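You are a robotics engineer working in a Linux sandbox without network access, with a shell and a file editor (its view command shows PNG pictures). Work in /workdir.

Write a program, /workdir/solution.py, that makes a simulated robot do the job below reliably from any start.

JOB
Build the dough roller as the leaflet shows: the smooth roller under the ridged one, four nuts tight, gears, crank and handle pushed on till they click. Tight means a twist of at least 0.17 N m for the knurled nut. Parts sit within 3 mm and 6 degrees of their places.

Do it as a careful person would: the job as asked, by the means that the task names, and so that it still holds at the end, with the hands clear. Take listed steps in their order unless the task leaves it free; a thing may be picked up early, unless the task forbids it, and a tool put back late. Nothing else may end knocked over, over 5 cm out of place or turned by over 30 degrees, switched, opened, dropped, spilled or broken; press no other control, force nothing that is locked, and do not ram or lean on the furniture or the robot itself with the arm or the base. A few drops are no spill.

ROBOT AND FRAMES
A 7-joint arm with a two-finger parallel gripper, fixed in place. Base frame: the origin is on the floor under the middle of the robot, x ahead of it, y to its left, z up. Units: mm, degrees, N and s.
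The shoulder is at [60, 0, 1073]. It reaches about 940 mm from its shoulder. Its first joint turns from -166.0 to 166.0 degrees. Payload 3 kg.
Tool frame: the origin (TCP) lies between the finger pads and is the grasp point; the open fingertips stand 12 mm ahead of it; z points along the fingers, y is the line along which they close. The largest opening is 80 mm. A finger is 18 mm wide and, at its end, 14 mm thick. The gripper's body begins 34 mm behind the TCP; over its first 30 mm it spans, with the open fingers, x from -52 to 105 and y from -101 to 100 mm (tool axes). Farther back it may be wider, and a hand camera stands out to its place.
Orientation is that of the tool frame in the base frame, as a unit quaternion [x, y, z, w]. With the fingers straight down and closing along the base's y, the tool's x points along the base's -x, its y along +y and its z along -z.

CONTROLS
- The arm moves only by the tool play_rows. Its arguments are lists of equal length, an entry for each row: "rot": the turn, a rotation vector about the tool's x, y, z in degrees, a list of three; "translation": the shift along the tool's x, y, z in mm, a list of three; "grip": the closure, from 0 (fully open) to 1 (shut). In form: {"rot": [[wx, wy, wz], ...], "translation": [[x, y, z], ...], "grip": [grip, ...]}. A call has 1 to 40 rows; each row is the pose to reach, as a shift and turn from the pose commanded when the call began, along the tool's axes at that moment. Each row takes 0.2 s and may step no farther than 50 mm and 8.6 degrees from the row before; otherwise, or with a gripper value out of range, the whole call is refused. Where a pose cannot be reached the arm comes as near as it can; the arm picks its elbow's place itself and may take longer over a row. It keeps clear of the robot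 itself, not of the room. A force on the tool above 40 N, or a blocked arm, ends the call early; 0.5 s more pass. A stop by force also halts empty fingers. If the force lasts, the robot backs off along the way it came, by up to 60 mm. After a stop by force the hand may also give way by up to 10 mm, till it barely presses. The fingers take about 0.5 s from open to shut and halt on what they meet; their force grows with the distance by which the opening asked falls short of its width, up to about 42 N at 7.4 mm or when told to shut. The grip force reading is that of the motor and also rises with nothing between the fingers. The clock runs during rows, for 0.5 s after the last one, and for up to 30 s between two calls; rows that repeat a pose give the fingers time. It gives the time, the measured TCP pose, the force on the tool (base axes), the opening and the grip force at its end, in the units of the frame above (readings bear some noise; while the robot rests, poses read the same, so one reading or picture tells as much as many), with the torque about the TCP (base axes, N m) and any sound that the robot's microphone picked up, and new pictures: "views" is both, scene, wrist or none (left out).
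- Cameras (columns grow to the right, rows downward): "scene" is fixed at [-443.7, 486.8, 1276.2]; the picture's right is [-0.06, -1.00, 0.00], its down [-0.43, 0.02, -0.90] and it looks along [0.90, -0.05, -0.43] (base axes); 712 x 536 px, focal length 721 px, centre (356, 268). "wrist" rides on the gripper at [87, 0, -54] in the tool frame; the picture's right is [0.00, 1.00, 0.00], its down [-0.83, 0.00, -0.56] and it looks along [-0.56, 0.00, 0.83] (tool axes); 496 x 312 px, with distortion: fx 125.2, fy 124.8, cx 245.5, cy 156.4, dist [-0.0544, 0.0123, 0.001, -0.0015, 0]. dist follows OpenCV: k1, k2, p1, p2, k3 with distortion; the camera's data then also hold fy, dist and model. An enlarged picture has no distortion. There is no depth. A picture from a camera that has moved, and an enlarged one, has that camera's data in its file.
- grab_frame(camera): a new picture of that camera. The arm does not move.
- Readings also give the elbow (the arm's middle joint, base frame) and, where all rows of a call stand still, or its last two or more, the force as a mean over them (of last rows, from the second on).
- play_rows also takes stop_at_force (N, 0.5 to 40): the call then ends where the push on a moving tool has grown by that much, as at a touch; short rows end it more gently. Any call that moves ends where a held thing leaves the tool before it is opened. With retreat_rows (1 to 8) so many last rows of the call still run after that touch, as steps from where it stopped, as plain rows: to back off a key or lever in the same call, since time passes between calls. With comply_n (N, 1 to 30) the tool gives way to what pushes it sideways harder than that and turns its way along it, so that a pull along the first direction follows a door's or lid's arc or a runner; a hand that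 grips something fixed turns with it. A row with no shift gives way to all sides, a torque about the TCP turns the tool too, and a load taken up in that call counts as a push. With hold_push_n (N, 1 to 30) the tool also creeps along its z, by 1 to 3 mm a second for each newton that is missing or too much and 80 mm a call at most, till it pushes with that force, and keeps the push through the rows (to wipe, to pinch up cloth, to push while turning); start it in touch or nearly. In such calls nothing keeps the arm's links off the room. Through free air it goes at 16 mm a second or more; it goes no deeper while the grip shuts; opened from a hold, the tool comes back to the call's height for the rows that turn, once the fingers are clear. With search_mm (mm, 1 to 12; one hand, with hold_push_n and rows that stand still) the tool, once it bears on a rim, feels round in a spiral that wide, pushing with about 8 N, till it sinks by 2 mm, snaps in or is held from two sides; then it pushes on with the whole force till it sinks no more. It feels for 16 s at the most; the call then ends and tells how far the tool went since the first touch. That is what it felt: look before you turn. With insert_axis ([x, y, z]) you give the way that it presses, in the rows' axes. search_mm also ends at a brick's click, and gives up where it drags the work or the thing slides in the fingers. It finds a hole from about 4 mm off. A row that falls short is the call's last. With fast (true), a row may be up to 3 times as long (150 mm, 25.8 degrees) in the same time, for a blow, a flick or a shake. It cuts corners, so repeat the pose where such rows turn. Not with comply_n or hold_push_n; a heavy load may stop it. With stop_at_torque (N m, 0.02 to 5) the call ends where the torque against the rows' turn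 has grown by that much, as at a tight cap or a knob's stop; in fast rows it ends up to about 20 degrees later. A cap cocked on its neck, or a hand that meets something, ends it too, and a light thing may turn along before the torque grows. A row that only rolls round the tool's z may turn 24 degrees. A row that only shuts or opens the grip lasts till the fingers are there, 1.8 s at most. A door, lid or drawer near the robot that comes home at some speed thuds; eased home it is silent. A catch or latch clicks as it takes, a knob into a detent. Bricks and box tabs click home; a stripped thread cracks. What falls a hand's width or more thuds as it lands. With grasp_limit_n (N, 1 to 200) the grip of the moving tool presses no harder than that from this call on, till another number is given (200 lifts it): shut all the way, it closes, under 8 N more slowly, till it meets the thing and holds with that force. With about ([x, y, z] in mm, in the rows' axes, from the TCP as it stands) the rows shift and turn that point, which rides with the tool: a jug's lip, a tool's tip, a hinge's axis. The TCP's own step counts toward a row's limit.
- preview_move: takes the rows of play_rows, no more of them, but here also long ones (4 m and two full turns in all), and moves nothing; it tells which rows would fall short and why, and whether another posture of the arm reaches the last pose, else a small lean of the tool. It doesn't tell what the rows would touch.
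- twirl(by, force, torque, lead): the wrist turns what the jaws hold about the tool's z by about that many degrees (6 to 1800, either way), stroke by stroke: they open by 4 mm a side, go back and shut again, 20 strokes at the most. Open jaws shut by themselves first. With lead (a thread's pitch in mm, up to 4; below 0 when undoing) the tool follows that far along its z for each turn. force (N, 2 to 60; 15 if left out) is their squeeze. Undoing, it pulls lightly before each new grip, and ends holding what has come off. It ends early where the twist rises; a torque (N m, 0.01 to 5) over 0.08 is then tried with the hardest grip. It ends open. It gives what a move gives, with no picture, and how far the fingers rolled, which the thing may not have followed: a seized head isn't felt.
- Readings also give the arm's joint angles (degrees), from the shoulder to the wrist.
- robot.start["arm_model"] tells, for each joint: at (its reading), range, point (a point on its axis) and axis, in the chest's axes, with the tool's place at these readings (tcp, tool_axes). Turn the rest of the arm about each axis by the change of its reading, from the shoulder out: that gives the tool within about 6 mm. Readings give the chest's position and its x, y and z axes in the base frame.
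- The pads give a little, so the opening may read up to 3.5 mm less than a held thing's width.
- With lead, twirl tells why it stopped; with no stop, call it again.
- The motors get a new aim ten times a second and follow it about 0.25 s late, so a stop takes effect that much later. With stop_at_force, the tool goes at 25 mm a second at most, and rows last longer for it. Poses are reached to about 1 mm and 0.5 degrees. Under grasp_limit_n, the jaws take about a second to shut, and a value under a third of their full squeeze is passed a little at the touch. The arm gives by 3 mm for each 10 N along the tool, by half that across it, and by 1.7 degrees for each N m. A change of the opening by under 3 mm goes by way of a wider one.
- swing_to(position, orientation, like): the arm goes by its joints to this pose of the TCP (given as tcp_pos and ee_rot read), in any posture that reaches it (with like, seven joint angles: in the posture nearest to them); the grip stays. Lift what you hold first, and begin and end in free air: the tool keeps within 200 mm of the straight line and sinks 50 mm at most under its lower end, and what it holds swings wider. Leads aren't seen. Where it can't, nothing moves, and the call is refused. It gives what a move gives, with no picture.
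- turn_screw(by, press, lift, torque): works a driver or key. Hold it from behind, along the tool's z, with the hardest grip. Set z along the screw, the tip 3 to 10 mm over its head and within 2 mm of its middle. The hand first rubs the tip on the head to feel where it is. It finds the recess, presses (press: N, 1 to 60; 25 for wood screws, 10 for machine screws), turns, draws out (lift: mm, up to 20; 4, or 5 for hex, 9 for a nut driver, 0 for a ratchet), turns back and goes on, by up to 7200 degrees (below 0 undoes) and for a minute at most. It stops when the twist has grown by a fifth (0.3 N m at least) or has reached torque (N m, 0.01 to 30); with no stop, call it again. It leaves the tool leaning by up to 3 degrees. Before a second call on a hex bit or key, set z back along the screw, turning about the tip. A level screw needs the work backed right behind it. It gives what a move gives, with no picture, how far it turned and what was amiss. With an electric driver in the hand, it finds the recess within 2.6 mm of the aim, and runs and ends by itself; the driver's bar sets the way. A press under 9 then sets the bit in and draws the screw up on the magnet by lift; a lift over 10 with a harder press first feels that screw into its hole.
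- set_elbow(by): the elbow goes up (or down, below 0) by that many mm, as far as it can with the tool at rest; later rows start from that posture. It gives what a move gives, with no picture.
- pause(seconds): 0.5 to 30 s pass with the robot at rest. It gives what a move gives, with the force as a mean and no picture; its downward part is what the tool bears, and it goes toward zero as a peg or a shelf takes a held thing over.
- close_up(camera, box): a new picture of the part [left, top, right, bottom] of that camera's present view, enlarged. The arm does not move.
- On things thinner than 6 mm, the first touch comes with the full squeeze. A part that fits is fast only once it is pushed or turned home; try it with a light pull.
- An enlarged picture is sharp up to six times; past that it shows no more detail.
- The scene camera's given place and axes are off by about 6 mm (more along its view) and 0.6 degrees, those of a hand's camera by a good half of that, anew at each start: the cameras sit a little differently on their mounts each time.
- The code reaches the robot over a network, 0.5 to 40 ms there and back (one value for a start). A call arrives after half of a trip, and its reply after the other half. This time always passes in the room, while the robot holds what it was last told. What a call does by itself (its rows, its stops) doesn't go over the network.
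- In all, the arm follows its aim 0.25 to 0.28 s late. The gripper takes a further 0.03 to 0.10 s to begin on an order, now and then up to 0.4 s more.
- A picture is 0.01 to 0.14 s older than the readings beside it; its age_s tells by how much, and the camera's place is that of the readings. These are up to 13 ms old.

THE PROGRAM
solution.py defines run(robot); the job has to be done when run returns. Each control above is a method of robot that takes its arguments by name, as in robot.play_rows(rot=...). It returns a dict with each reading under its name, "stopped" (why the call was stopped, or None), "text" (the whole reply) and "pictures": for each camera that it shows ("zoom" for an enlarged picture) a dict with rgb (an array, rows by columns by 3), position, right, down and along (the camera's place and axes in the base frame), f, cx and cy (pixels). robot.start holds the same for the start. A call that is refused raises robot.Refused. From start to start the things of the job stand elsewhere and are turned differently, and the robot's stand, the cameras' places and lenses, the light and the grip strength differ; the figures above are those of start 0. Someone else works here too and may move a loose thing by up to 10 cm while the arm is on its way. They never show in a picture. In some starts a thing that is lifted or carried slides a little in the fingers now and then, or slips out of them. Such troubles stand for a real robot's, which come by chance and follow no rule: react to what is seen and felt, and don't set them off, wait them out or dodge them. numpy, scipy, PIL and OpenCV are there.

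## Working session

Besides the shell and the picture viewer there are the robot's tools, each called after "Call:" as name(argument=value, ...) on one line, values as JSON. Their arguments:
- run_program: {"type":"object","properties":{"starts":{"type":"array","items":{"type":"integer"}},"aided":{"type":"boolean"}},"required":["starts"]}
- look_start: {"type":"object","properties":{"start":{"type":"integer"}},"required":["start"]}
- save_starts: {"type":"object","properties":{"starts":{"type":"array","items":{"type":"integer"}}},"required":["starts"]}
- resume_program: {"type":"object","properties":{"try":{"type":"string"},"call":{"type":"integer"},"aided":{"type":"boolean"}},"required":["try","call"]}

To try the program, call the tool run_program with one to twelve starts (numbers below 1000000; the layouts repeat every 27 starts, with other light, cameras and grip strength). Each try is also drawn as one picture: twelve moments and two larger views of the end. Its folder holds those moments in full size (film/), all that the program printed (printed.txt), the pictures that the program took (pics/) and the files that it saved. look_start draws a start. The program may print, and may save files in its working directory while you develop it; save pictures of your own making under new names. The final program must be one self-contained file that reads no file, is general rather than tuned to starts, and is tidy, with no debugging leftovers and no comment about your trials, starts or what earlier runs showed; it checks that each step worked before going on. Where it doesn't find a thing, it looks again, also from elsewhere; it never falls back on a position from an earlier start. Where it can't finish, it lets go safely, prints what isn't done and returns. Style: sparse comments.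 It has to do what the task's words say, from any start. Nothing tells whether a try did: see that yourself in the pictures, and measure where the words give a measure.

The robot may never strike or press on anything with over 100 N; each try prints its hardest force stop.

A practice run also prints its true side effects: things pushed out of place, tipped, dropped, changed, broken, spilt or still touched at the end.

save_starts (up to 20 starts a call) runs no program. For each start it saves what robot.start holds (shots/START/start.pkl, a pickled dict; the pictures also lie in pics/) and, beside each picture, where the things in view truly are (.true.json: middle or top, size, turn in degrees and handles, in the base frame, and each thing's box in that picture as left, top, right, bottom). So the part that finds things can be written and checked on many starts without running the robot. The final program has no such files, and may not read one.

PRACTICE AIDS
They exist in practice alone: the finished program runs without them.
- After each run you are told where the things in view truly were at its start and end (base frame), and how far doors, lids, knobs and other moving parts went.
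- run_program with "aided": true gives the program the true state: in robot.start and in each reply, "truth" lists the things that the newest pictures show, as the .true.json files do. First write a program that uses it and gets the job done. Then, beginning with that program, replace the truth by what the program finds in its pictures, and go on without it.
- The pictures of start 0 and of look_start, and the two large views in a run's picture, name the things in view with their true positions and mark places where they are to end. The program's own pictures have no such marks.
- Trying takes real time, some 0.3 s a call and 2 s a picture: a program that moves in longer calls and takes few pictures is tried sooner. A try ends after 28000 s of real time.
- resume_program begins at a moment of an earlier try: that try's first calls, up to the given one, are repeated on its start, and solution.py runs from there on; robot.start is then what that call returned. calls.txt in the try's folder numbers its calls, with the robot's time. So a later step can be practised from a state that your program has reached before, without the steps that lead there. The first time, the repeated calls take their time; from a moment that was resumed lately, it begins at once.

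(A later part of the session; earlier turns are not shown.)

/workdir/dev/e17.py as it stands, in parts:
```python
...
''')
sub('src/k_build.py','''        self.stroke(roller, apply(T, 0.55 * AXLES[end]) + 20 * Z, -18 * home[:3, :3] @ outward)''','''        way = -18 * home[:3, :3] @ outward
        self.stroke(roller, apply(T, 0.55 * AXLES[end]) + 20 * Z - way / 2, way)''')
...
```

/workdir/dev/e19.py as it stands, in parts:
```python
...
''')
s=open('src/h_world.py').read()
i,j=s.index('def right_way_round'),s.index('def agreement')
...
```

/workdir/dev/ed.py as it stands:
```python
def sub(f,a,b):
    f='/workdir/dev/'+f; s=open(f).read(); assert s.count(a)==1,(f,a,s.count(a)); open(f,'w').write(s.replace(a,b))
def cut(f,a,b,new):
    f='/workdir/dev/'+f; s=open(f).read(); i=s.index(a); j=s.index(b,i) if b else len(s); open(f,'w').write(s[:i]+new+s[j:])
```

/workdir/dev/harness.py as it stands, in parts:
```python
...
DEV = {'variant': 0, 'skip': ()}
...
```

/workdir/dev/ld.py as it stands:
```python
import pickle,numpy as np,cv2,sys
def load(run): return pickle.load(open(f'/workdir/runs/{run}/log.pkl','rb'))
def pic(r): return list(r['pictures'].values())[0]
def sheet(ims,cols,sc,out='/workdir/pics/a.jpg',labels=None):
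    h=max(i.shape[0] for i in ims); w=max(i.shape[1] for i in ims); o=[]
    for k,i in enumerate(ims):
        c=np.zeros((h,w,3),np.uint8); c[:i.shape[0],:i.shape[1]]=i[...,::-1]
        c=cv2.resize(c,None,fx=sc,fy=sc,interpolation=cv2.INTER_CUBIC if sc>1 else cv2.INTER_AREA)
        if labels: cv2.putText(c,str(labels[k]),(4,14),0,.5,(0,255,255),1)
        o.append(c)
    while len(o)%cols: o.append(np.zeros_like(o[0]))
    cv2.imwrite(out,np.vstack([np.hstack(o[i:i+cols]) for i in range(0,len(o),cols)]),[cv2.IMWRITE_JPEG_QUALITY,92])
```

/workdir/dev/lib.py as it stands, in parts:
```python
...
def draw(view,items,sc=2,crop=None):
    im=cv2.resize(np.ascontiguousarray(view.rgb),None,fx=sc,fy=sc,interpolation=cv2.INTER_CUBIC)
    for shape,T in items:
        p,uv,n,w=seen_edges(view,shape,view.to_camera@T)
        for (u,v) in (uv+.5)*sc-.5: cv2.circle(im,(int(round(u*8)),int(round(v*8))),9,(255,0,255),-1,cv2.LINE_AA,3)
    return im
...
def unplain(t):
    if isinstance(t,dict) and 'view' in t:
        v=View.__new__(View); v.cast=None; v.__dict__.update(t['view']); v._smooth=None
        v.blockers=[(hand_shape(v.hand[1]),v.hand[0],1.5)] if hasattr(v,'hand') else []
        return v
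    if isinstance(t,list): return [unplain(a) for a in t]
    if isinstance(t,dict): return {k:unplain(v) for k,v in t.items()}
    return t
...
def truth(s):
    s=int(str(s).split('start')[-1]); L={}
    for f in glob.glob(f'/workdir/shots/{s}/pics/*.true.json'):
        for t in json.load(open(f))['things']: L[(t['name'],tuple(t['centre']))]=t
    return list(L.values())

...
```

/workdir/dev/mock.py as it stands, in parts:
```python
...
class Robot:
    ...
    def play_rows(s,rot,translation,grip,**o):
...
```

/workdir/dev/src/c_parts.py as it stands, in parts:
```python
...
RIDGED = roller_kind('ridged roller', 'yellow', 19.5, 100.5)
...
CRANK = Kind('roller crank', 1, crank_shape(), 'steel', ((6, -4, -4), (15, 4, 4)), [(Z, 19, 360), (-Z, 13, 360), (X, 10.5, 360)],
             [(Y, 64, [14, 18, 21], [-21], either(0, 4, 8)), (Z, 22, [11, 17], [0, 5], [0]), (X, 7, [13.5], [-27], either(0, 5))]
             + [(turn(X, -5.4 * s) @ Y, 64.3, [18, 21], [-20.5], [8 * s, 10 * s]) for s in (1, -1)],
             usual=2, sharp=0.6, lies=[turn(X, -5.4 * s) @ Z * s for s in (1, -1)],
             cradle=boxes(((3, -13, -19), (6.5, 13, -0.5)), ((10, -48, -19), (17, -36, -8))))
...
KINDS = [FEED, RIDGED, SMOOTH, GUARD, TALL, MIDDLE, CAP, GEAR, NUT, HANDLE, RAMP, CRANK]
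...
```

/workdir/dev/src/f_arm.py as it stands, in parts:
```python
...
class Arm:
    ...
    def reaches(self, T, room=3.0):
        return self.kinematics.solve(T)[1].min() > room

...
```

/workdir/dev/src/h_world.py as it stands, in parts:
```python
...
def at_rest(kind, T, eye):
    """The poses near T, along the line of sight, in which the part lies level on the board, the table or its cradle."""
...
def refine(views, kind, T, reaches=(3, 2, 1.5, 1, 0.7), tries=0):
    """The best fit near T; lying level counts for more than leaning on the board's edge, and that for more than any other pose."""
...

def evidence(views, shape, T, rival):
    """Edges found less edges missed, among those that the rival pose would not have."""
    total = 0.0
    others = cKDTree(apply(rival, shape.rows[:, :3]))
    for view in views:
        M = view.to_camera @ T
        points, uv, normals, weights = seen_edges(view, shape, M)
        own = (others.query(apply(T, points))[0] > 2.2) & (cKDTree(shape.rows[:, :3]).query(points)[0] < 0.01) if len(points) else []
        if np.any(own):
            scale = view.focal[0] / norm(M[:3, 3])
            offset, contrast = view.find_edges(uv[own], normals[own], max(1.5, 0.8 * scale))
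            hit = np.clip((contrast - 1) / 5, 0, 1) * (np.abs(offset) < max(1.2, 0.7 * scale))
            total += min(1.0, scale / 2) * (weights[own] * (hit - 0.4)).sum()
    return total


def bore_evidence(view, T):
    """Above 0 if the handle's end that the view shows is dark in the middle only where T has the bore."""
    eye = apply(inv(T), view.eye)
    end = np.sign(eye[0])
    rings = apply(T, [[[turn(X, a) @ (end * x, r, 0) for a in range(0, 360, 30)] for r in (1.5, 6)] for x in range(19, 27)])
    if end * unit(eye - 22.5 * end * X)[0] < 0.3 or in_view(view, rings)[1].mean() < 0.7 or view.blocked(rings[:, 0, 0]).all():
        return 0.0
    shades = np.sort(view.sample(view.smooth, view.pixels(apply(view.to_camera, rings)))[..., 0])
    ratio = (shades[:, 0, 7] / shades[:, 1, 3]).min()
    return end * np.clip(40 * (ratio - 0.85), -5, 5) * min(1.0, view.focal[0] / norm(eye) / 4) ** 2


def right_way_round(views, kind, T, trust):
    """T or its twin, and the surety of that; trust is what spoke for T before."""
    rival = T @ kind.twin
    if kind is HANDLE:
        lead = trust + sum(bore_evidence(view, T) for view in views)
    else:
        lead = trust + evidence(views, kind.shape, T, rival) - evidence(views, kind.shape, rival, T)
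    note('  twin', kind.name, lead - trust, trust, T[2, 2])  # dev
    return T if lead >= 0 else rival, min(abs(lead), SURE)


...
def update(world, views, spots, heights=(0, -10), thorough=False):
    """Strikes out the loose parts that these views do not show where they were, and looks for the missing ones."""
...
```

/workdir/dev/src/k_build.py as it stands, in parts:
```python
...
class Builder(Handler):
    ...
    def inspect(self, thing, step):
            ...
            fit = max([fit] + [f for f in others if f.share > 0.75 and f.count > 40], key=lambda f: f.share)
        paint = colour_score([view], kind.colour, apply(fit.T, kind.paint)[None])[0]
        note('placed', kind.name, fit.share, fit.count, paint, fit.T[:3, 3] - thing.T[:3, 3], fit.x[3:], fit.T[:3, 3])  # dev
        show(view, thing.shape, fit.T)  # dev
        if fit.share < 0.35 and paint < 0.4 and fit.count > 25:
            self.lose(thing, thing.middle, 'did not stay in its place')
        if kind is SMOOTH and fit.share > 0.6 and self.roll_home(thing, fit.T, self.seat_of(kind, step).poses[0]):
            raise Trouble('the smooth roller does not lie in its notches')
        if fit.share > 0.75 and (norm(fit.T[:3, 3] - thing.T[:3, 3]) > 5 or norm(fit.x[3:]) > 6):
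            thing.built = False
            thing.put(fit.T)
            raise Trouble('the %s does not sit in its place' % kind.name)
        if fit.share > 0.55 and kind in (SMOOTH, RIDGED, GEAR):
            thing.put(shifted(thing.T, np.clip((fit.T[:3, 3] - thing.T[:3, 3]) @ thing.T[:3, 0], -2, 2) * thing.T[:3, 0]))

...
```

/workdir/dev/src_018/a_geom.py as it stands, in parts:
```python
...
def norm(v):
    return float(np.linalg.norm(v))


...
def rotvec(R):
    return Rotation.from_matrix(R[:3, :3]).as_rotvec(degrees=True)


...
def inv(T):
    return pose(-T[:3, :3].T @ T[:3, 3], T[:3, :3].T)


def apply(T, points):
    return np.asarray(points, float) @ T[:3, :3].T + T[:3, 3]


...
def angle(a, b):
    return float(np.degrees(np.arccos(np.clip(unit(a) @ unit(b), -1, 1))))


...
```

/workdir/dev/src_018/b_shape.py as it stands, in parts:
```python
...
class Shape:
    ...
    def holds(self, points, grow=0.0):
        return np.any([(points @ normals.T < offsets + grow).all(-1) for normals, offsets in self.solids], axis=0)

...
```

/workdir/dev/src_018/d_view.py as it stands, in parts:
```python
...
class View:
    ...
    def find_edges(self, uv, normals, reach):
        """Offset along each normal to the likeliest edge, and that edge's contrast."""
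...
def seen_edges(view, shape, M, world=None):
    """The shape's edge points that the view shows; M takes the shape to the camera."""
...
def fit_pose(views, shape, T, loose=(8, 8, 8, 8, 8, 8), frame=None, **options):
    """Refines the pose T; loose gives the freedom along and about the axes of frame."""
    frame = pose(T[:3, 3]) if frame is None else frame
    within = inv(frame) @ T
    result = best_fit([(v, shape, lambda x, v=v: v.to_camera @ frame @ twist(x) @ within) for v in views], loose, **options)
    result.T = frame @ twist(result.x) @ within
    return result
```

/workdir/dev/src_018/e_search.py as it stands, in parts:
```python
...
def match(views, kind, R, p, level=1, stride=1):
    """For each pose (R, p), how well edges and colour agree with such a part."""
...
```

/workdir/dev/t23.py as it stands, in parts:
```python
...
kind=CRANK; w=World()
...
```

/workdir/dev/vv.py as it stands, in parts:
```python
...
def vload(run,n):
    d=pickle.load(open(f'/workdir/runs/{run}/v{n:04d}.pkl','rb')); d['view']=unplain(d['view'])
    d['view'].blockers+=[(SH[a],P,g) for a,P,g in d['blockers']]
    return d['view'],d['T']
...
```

```bash
cd /workdir/dev; cat > t29.py <<'E'
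from lib import *
import pickle,sys
shapes={k.name:k.shape for k in KINDS}
for f in sorted(glob.glob('/workdir/runs/018_start1[78]/exam*.pkl'),key=lambda f:(f.split('/')[-2],int(f.split('exam')[-1][:-4])))[:60]:
    if int(f.split('exam')[-1][:-4])>140: continue
    d=unplain(pickle.load(open(f,'rb'))); k=[k for k in KINDS if k.name==d['kind']][0]; T=d['T']
    out=[]
    for R in ((4,3,2,1.5,1,0.7),(4,3,2,1.5,1)):
        fit=refine(d['close'],k,T,R,4)
        out.append('%.2f %s tilt %.1f'%(fit.share,fit.T[:3,3]-T[:3,3],angle(fit.T[2,:3],T[2,:3]) if k.axis is None else abs(angle(fit.T[:3,:3]@k.axis,Z)-angle(T[:3,:3]@k.axis,Z))))
    print(f.split('/')[-2][4:],k.name[:12].ljust(12),'z%.0f'%T[2,3],' | '.join(out))
E
python t29.py
```

```text
start17 feed block   z38 0.89 [-0.41  1.01 -0.19] tilt 0.0 | 0.89 [-0.41  1.02 -0.2 ] tilt 0.0
start17 smooth rolle z22 0.76 [ 0.26  0.49 -2.16] tilt 0.0 | 0.76 [ 0.28  0.48 -2.15] tilt 0.0
start17 tall block   z20 0.98 [ 1.76  0.35 -0.64] tilt 0.1 | 0.98 [ 1.76  0.35 -0.62] tilt 0.1
start17 middle block z9 0.96 [ 0.87  0.61 -0.3 ] tilt 0.0 | 0.96 [ 0.87  0.61 -0.31] tilt 0.0
start17 cap block    z12 0.90 [-0.11  0.61 -0.54] tilt 0.0 | 0.90 [-0.1   0.64 -0.56] tilt 0.0
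start17 gear         z20 0.64 [-1.09  0.83 -0.03] tilt 0.0 | 0.63 [-1.07  0.82 -0.06] tilt 0.0
start17 knurled nut  z7 0.68 [-0.84  0.81 -0.19] tilt 0.0 | 0.69 [-0.79  0.81 -0.24] tilt 0.0
start17 knurled nut  z-5 0.20 [-4.41  4.67 12.02] tilt 0.0 | 0.20 [-4.46  5.18 12.01] tilt 0.0
start17 crank handle z15 0.70 [ 0.95  0.6  -0.07] tilt 0.0 | 0.69 [ 0.97  0.6  -0.08] tilt 0.0
start17 roller crank z19 0.73 [-0.29  0.87 -7.9 ] tilt 0.0 | 0.72 [-0.29  0.86 -7.88] tilt 0.0
start18 ridged rolle z22 0.92 [ 0.61  0.71 -2.48] tilt 0.0 | 0.92 [ 0.61  0.71 -2.47] tilt 0.0
start18 guard plate  z7 0.96 [ 1.07  0.26 -0.63] tilt 0.1 | 0.96 [ 1.07  0.26 -0.63] tilt 0.1
start18 tall block   z19 0.99 [4.58 0.95 0.62] tilt 0.6 | 0.99 [4.59 0.95 0.62] tilt 0.6
start18 middle block z21 0.99 [ 0.54  0.47 -0.57] tilt 0.1 | 0.99 [ 0.55  0.47 -0.58] tilt 0.1
start18 cap block    z12 0.98 [ 0.5   0.24 -2.81] tilt 0.1 | 0.98 [ 0.5   0.24 -2.8 ] tilt 0.1
start18 gear         z20 0.78 [-0.21  1.04 -0.14] tilt 0.0 | 0.81 [-0.18  0.97 -0.18] tilt 0.0
start18 knurled nut  z7 0.84 [ 0.09  0.56 -0.2 ] tilt 0.0 | 0.86 [ 0.07  0.55 -0.26] tilt 0.0
start18 knurled nut  z7 0.73 [ 0.16  0.3  -0.12] tilt 0.0 | 0.74 [ 0.16  0.35 -0.2 ] tilt 0.0
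start18 outlet ramp  z25 0.83 [ 0.63 -0.78 -0.17] tilt 0.1 | 0.85 [ 0.71 -0.75 -0.26] tilt 0.1
```

```bash
cd /workdir/dev; python - <<'E'
from lib import *
for t in truth(17):
    if 'crank' in t['name']: print(t)
E
grep -h "crank" /workdir/runs/018_start17/log.txt | head -8 | cut -c1-200; cat src/g_survey.py | sed -n 60,110p
```

```text
{'name': 'roller crank', 'centre': [748.0, 172.0, 771.0], 'size': [64.0, 22.0, 45.0], 'yaw': -135.0, 'tilt': 90, 'foot_top_z': [760.0, 782.0], 'box': [472, 180, 509, 195]}
{'name': 'crank handle', 'centre': [698.0, 105.0, 767.0], 'size': [19.0, 19.0, 45.0], 'yaw': -135.0, 'tilt': 90, 'foot_top_z': [757.0, 777.0], 'box': [522, 190, 541, 205]}
[39 52 231]   found crank handle 1.46 0.93 [366.84 -95.07  15.01] [0.  0.6 0.8]
[39 52 231]   twin crank handle 0.03 0.80
[39 52 302]   found roller crank 1.39 0.93 [335.04   9.4   19.09] [-0.  0.  1.]
[121 309 643]   found crank handle 1.26 0.75 [368.8  -94.46  14.94] [-0.   0.1  1. ]
[121 309 643]   twin crank handle -1.44 1.00
[121 309 649]   found crank handle 1.29 0.75 [368.79 -94.45  14.95] [-0.    0.5  -0.87]
[121 309 649]   twin crank handle 0.06 -0.87
[121 309 649] examined crank handle (0.75 0.75) [ 1.96  0.61 -0.07] [ 0.  -0.1  1. ]
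    return error if felt else 0.0


def calibrate(arm):
    """Fits the camera's mount and the base together, from all round, and takes the kit's frame."""
    arm.rebase(locate_base(arm))
    views = []
    for spin, lean in ((0, 22), (90, 25), (90, -22), (250, 0), (180, 22)):
        options = [look_pose((0, 0, 70), tool_axes(spin, k * lean * X), distance) for k in (1, 0.5, 0) for distance in (340, 300)]
        T = next((T for T in options if arm.reaches(T)), None)
        if T is not None and arm.travel(T, 230):
            views.append(arm.picture(around(BASE, np.eye(4), 15)))

    def adjust(loose, reaches):
        terms = [(v, BASE, lambda x, v=v: inv(v.given @ arm.mount @ twist(x[6:])) @ twist(x[:6])) for v in views]
        fit = best_fit(terms, loose, 20, 0.9, reaches=reaches)
        note('mount', fit.x, fit.share, fit.spread, len(views))  # dev
        if fit.share < 0.7:
            raise Trouble('the base could not be measured')
        arm.mount = arm.mount @ twist(fit.x[6:])
        rebase(twist(fit.x[:6]))

    def rebase(T):
        arm.rebase(T)
        for view in views:
            view.given = inv(T) @ view.given
            view.correct(arm.mount)

    adjust((7, 7, 7, 0.3, 0.3, 1.5, 4, 4, 6, 0.5, 0.5, 0.5), (12, 9, 6, 4, 3, 2, 1.2, 0.8, 0.6, 0.6))
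    error = touch_plate(arm)
    arm.mount = arm.mount @ pose(-error * np.array([0, np.cross(SIGHT, Y)[2], SIGHT[2]]))
    rebase(pose(error * Z))
    adjust((1, 1, 0.03, 0.03, 0.03, 0.3, 2, 2, 2, 0.3, 0.3, 0.3), (1.5, 1, 0.8, 0.6))
    note('frame', inv(arm.to_frame)[:3, 3], np.degrees(inv(arm.to_frame)[:2, 2]))  # dev
    for view in views:
        view.blockers = []
    arm.cast = board_colour(views)


def survey(arm, stations):
    """Enlarged pictures of the work surface from these (x, spin)."""
    views = []
    for x, spin in stations:
        if not arm.travel(arm.within_reach(pose((x, -20, 300), tool_axes(spin))), 300):
            continue
        for ahead, side in itertools.product((-100, 110), (-170, 170) if spin == 90 else (-70, 70)):
            cell = [(x, -10, 20) + turn(Z, spin) @ [ahead + 130 * a, side + 190 * b, 0] for a, b in SIGNS]
            if abs(np.mean(cell, 0)[0]) < 520:
                views.append(arm.picture(cell))
    return views
```

```bash
cd /workdir/dev; cat > t30.py <<'E'
from lib import *
import pickle,sys
for f in sorted(glob.glob('/workdir/runs/018_start17/exam*.pkl'),key=lambda f:int(f.split('exam')[-1][:-4]))[:10]:
    d=unplain(pickle.load(open(f,'rb'))); k=[k for k in KINDS if k.name==d['kind']][0]; T=d['T']
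    if k is not CRANK: continue
    views=d['close']; reaches=(4,3,2,1.5,1,0.7)
    print([ (v.eye, v.focal) for v in views])
    free = fit_pose(views, k.shape, T, (5, 5, 4, 4, 4, 5), reaches=reaches, tries=4); print('free',free.share,free.T[:3,3],free.T[2,:3])
    for P in at_rest(k,free.T,views[0].eye)+[T]:
        f_=fit_pose(views, k.shape, P, (3, 3, 0.3, 0.2, 0.2, 5), reaches=reaches[-4:]); print(P[:3,3],P[2,:3],f_.share,f_.T[:3,3])
    for v in views:
        f_=fit_pose([v], k.shape, T, (3, 3, 0.3, 0.2, 0.2, 5), reaches=reaches); print('single',f_.share,f_.T[:3,3]-T[:3,3])
    cv2.imwrite('/workdir/pics/a.jpg',np.hstack([draw(v,[(k.shape,free.T)],1) for v in views])[...,::-1])
E
python t30.py; grep "examined roller crank" /workdir/runs/018_start17/log.txt | head -3
```

```text
[(array([314.31, -77.66, 310.88]), array([657.8, 657.8])), (array([429.09, -49.53, 311.2 ]), array([514.8, 514.8])), (array([287.09,  33.83, 311.87]), array([523.7, 523.7]))]
free 0.8382541087710692 [334.87  10.25  14.56] [0.02 0.05 1.  ]
[335.11  11.31  11.  ] [0. 0. 1.] 0.7208337482582499 [334.78  10.29  11.19]
[334.56   8.93  19.  ] [0. 0. 1.] 0.6289019298982554 [333.69   9.14  19.01]
[335.12  11.32  10.95] [0.   0.09 1.  ] 0.6037080343947699 [334.88  10.08  10.99]
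[335.04   9.4   19.09] [-0.  0.  1.] 0.5249381540427113 [334.82   9.38  19.11]
single 0.8837826000849867 [-1.14 -0.19 -0.02]
single 0.8385184606189168 [1.09 0.4  0.  ]
single 0.8689786575319837 [-1.61  1.24 -0.02]
[130 334 690] examined roller crank (0.72 0.73) [-0.28  0.86 -7.91] [ 0. -0.  1.]
```

```bash
cd /workdir; cat > solution.py <<'E'
def run(robot):
    try:
        r=robot.play_rows(rot=[[0,0,0]]*6,translation=[[2*i,0,0] for i in range(1,7)],grip=[1]*6,stop_at_force=18,hold_push_n=7,insert_axis=[0,0,1])
        print(r['text'][:900])
    except robot.Refused as e: print('REFUSED',e)
E
```

```text
(no output)
```

Call:
run_program(starts=[0], aided=true)

```text
start 0: the program ran to its end; ended at 2 s after 1 calls; force stops 0; side effects: none; picture: runs/019_start0/film.png
truly, at the start (base frame, mm): feed block middle [287.0, 744.0, 786.0], turned 102.0 degrees; outlet ramp middle [537.0, 643.0, 777.0], turned 120.0 degrees; tall block middle [165.0, 659.0, 767.0], turned 150.0 degrees; tall block middle [508.0, 507.0, 779.0], turned 2.0 degrees; middle block middle [269.0, 474.0, 773.0], turned -119.0 degrees; middle block middle [447.0, 404.0, 773.0], turned -146.0 degrees; cap block middle [449.0, 708.0, 764.0], turned -13.0 degrees; cap block middle [684.0, 268.0, 764.0], turned -15.0 degrees; smooth roller middle [494.0, 287.0, 774.0], turned -135.0 degrees; ridged roller middle [661.0, 120.0, 774.0], turned -135.0 degrees; guard plate middle [387.0, 585.0, 772.0], turned -45.0 degrees; gear middle [764.0, 161.0, 772.0], turned -135.0 degrees; gear middle [817.0, 214.0, 772.0], turned -135.0 degrees; roller crank middle [855.0, 137.0, 771.0], turned -135.0 degrees; crank handle middle [804.0, 69.0, 767.0], turned -135.0 degrees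; knurled nut middle [800.0, 241.0, 759.0], turned -139.0 degrees
truly, at the end (base frame, mm): feed block middle [287.0, 744.0, 786.0], turned 102.0 degrees; outlet ramp middle [537.0, 643.0, 777.0], turned 120.0 degrees; tall block middle [165.0, 659.0, 767.0], turned 150.0 degrees; tall block middle [508.0, 507.0, 779.0], turned 2.0 degrees; middle block middle [269.0, 474.0, 773.0], turned -119.0 degrees; middle block middle [447.0, 404.0, 773.0], turned -146.0 degrees; cap block middle [449.0, 708.0, 764.0], turned -13.0 degrees; cap block middle [684.0, 268.0, 764.0], turned -15.0 degrees; smooth roller middle [494.0, 287.0, 774.0], turned -135.0 degrees; ridged roller middle [661.0, 120.0, 774.0], turned -135.0 degrees; guard plate middle [387.0, 585.0, 772.0], turned -45.0 degrees; gear middle [764.0, 161.0, 772.0], turned -135.0 degrees; gear middle [817.0, 214.0, 772.0], turned -135.0 degrees; roller crank middle [855.0, 137.0, 771.0], turned -135.0 degrees; crank handle middle [804.0, 69.0, 767.0], turned -135.0 degrees; knurled nut middle [800.0, 241.0, 759.0], turned -139.0 degrees
time_s: 1.8
tcp_pos: [381.3, 153.2, 1067.7]
ee_rot: [0.001, 1.0, 0.0, 0.0]
wrist_force: [-0.6, -0.7, 0.2]
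moment: [0.03, 0.02, 0.0]
grip_width: 0.0
grip_force: 33.1
joint angles: [23.1, -34.4, 2.2, 152.1, 1.4, 62.3, 24.3]
elbow: [-42.3, -38.2, 1378.1]
joints allow a turn about the tool's z of: [120.0, -290.0]
chest position: [0.1, -0.2, 1072.9]
chest axes: [[1.0, 0.0, 0.0], [0.0, 1.0, 0.0], [0.0, 0.0, 1.0]]
```

```bash
cd /workdir/dev; cat vv.py | head -30; cat > t31.py <<'E'
from vv import *
import re,sys
for d in sorted(glob.glob('/workdir/runs/01[68]_start*')):
    run=os.path.basename(d); out=[]
    for l in open(d+'/log.txt'):
        m=re.match(r'\[(\d+) \d+ \d+\] (look|hold|placed) (%s)'%sys.argv[1],l)
        if m and len(out)<14:
            try: v,T=vload(run,int(m.group(1)))
            except Exception as e: continue
            k=[k for k in KINDS if k.name.startswith(m.group(3))][0]
            R=T@k.twin
            out.append('%s%s %.0f|'%(m.group(2)[0],m.group(3)[0].upper(),evidence([v],k.shape,T,R)-evidence([v],k.shape,R,T)))
    if out: print('  ',run[1:3]+':'+run[9:],' '.join(out))
E
python t31.py "smooth|ridged"
```

```text
import sys
from lib import *
SH={'BASE':BASE,'EASEL':EASEL,**{k.name:k.shape for k in KINDS},**{k.name+'/c':k.cradle for k in KINDS}}
def vload(run,n):
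    d=pickle.load(open(f'/workdir/runs/{run}/v{n:04d}.pkl','rb')); d['view']=unplain(d['view'])
    d['view'].blockers+=[(SH[a],P,g) for a,P,g in d['blockers']]
    return d['view'],d['T']
if __name__=='__main__':
    ims=[];labs=[];run=None;raw=False
    for a in sys.argv[3:]:
        if 'start' in a: run=a; continue
        raw=a.endswith('r'); n=int(a.rstrip('r'))
        ims.append(cv2.resize(np.ascontiguousarray(vload(run,n)[0].rgb),None,fx=2,fy=2,interpolation=cv2.INTER_CUBIC) if raw else cv2.imread(f'/workdir/runs/{run}/v{n:04d}.jpg')[...,::-1]); labs.append(run[-2:]+':'+a)
    sheet(ims,int(sys.argv[1]),float(sys.argv[2]),labels=labs)
   16:10 lS 2| lS 6| hS 4| hS -0| pS 8| pS 3| lR 9| hR 7| hR 8| pR 6|
   16:11 lS 3| hS 3| hS 2| pS 7| lR 4| hR 2| hR 2| pR 1|
   16:13 lS 6| hS 4| hS 5| pS 9| pS 8| lR 2| hR 6| hR 8| pR 4|
   16:15 lS 7| hS 3| lS 6| hS 3| hS -2| pS 7| lR 6| hR 8| hR 8| pR 4|
   16:16 lS 7| hS 4| hS 1| pS 7| lR 5| hR 7| hR 8| pR 8|
   16:4 lS 7| hS 6| hS 6| pS 9| lR 8| hR 7| hR 6| pR 8|
   16:7 lS 2| hS 2| hS 3| pS 5|
   18:10 lS 5| hS 7| hS 7| pS 10| lR 8| hR 4| hR 1| pR 9|
   18:11 lS 3| lS 4| hS 1| hS 0| pS 6| lR 6| hR 3| hR 2| pR 4|
   18:12 lS 6| hS 6| hS 7| pS 10| lR 9| hR 8| hR 7| pR 7|
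   18:15 lS 6| hS 3| hS 1| pS 6| lR 6| hR 7| hR 6| pR 5|
   18:17 lS 8| hS 4| hS 4| pS 9| lR 8| hR 5| hR 5| pR 7|
   18:18 lS 5| hS 3| hS -4| pS 8| lR 3| hR 6| hR 6| pR 7|
   18:4 lS 8| hS 6| hS 7| pS 9| lR 8| hR 5| hR 7| pR 5|
   18:7 lS 3| hS 3| hS 4| pS 4| lR -2| hR 3| hR 5| pR -3|
```

```bash
cd /workdir/dev; grep -E "(look|hold|placed|twin|found) ridged" /workdir/runs/018_start7/log.txt | cut -c1-150 | head; python vv.py 2 0.8 018_start7 $(grep -E "(look|hold|placed) ridged" /workdir/runs/018_start7/log.txt | head -4 | sed 's/^\[\([0-9]*\).*/\1/' | tr '\n' ' ')
```

```text
[37 48 81]   found ridged roller 1.50 0.91 [ 225.57 -160.86   21.96] [ 0.   -0.04  1.  ]
[37 48 81]   twin ridged roller 14.93 1.00
[201 364 817] look ridged roller 0.87 0.91 moved [-2.18  1.11 -2.3 ] [-0.    0.06 -0.1 ]
[201 364 817]   twin ridged roller -1.73 1.00
[206 372 828] hold ridged roller 0.92 [ 2.07  0.14 -2.72  0.    0.44  0.05] [0.15 0.12 0.25 1.   0.31 0.13]
[209 382 838] hold ridged roller 0.90 [ 0.56 -0.34 -0.66 -0.04 -0.38 -0.06] [0.16 0.15 0.29 1.   0.37 0.15]
[217 389 853] placed ridged roller 0.91 190 0.91 [0.21 0.15 0.66] [-0.    0.93 -0.05] [  0.21   0.15 113.66]
```

View /workdir/pics/a.jpg

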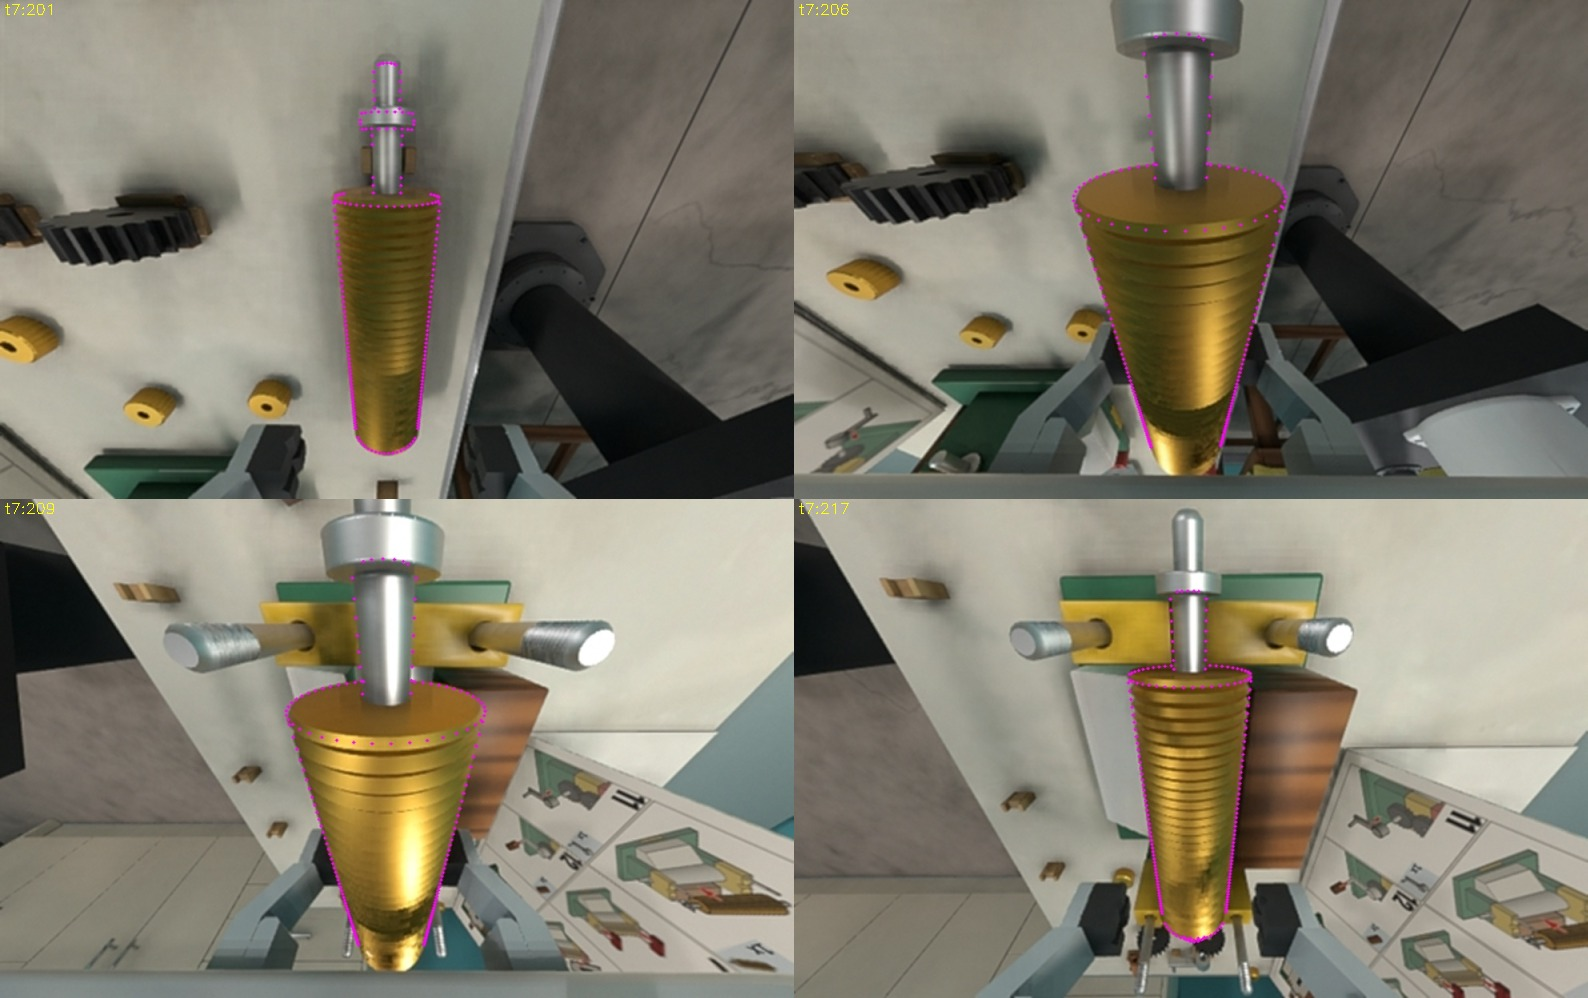

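```bash
cd /workdir/dev; python - <<'E'
from ed import *
cut('src/h_world.py','def evidence(','def bore_evidence','''def evidence(views, kind, T, rival):
    """Edges found less edges missed, among those that the rival pose would not have."""
    total, shape, to_rival = 0.0, kind.shape, inv(rival) @ T
    for view in views:
        M = view.to_camera @ T
        points, uv, normals, weights = seen_edges(view, shape, M)
        if kind.axis is None:
            own = cKDTree(shape.rows[:, :3]).query(apply(to_rival, points))[0] > 2.2
        else:
            own = ~shape.holds(apply(to_rival, points), 2.0)
        if own.any():
            scale = view.focal[0] / norm(M[:3, 3])
            offset, contrast = view.find_edges(uv[own], normals[own], max(1.5, 0.8 * scale))
            hit = np.clip((contrast - 1) / 5, 0, 1) * (np.abs(offset) < max(1.2, 0.7 * scale))
            total += min(1.0, scale / 2) * (weights[own] * (hit - 0.4)).sum()
    return total


''')
sub('src/h_world.py','evidence(views, kind.shape, T, rival) - evidence(views, kind.shape, rival, T)','evidence(views, kind, T, rival) - evidence(views, kind, rival, T)')
E
sed -i 's/k.shape,T,R/k,T,R/; s/k.shape,R,T/k,R,T/' t31.py; python t31.py "smooth|ridged"
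```

```text
   16:10 lS 9| lS 16| hS 7| hS 3| pS 18| pS 14| lR 10| hR 12| hR 12| pR 12|
   16:11 lS 15| hS 7| hS 6| pS 20| lR 7| hR 5| hR 5| pR 4|
   16:13 lS 17| hS 11| hS 10| pS 19| pS 18| lR 2| hR 10| hR 12| pR 8|
   16:15 lS 17| hS 7| lS 16| hS 6| hS 3| pS 19| lR 10| hR 13| hR 12| pR 8|
   16:16 lS 16| hS 6| hS 2| pS 18| lR 7| hR 12| hR 12| pR 13|
   16:4 lS 21| hS 12| hS 12| pS 22| lR 15| hR 12| hR 11| pR 13|
   16:7 lS 14| hS 7| hS 7| pS 16|
   18:10 lS 12| hS 13| hS 13| pS 19| lR 11| hR 7| hR 4| pR 10|
   18:11 lS 13| lS 15| hS 5| hS 4| pS 19| lR 10| hR 5| hR 5| pR 7|
   18:12 lS 18| hS 12| hS 13| pS 19| lR 10| hR 12| hR 12| pR 12|
   18:15 lS 15| hS 6| hS 4| pS 17| lR 10| hR 12| hR 10| pR 10|
   18:17 lS 15| hS 5| hS 5| pS 19| lR 9| hR 5| hR 5| pR 10|
   18:18 lS 15| hS 6| hS -0| pS 19| lR 5| hR 10| hR 11| pR 11|
   18:4 lS 21| hS 12| hS 13| pS 21| lR 16| hR 10| hR 12| pR 8|
   18:7 lS 14| hS 5| hS 6| pS 16| lR 1| hR 0| hR 2| pR -10|
```

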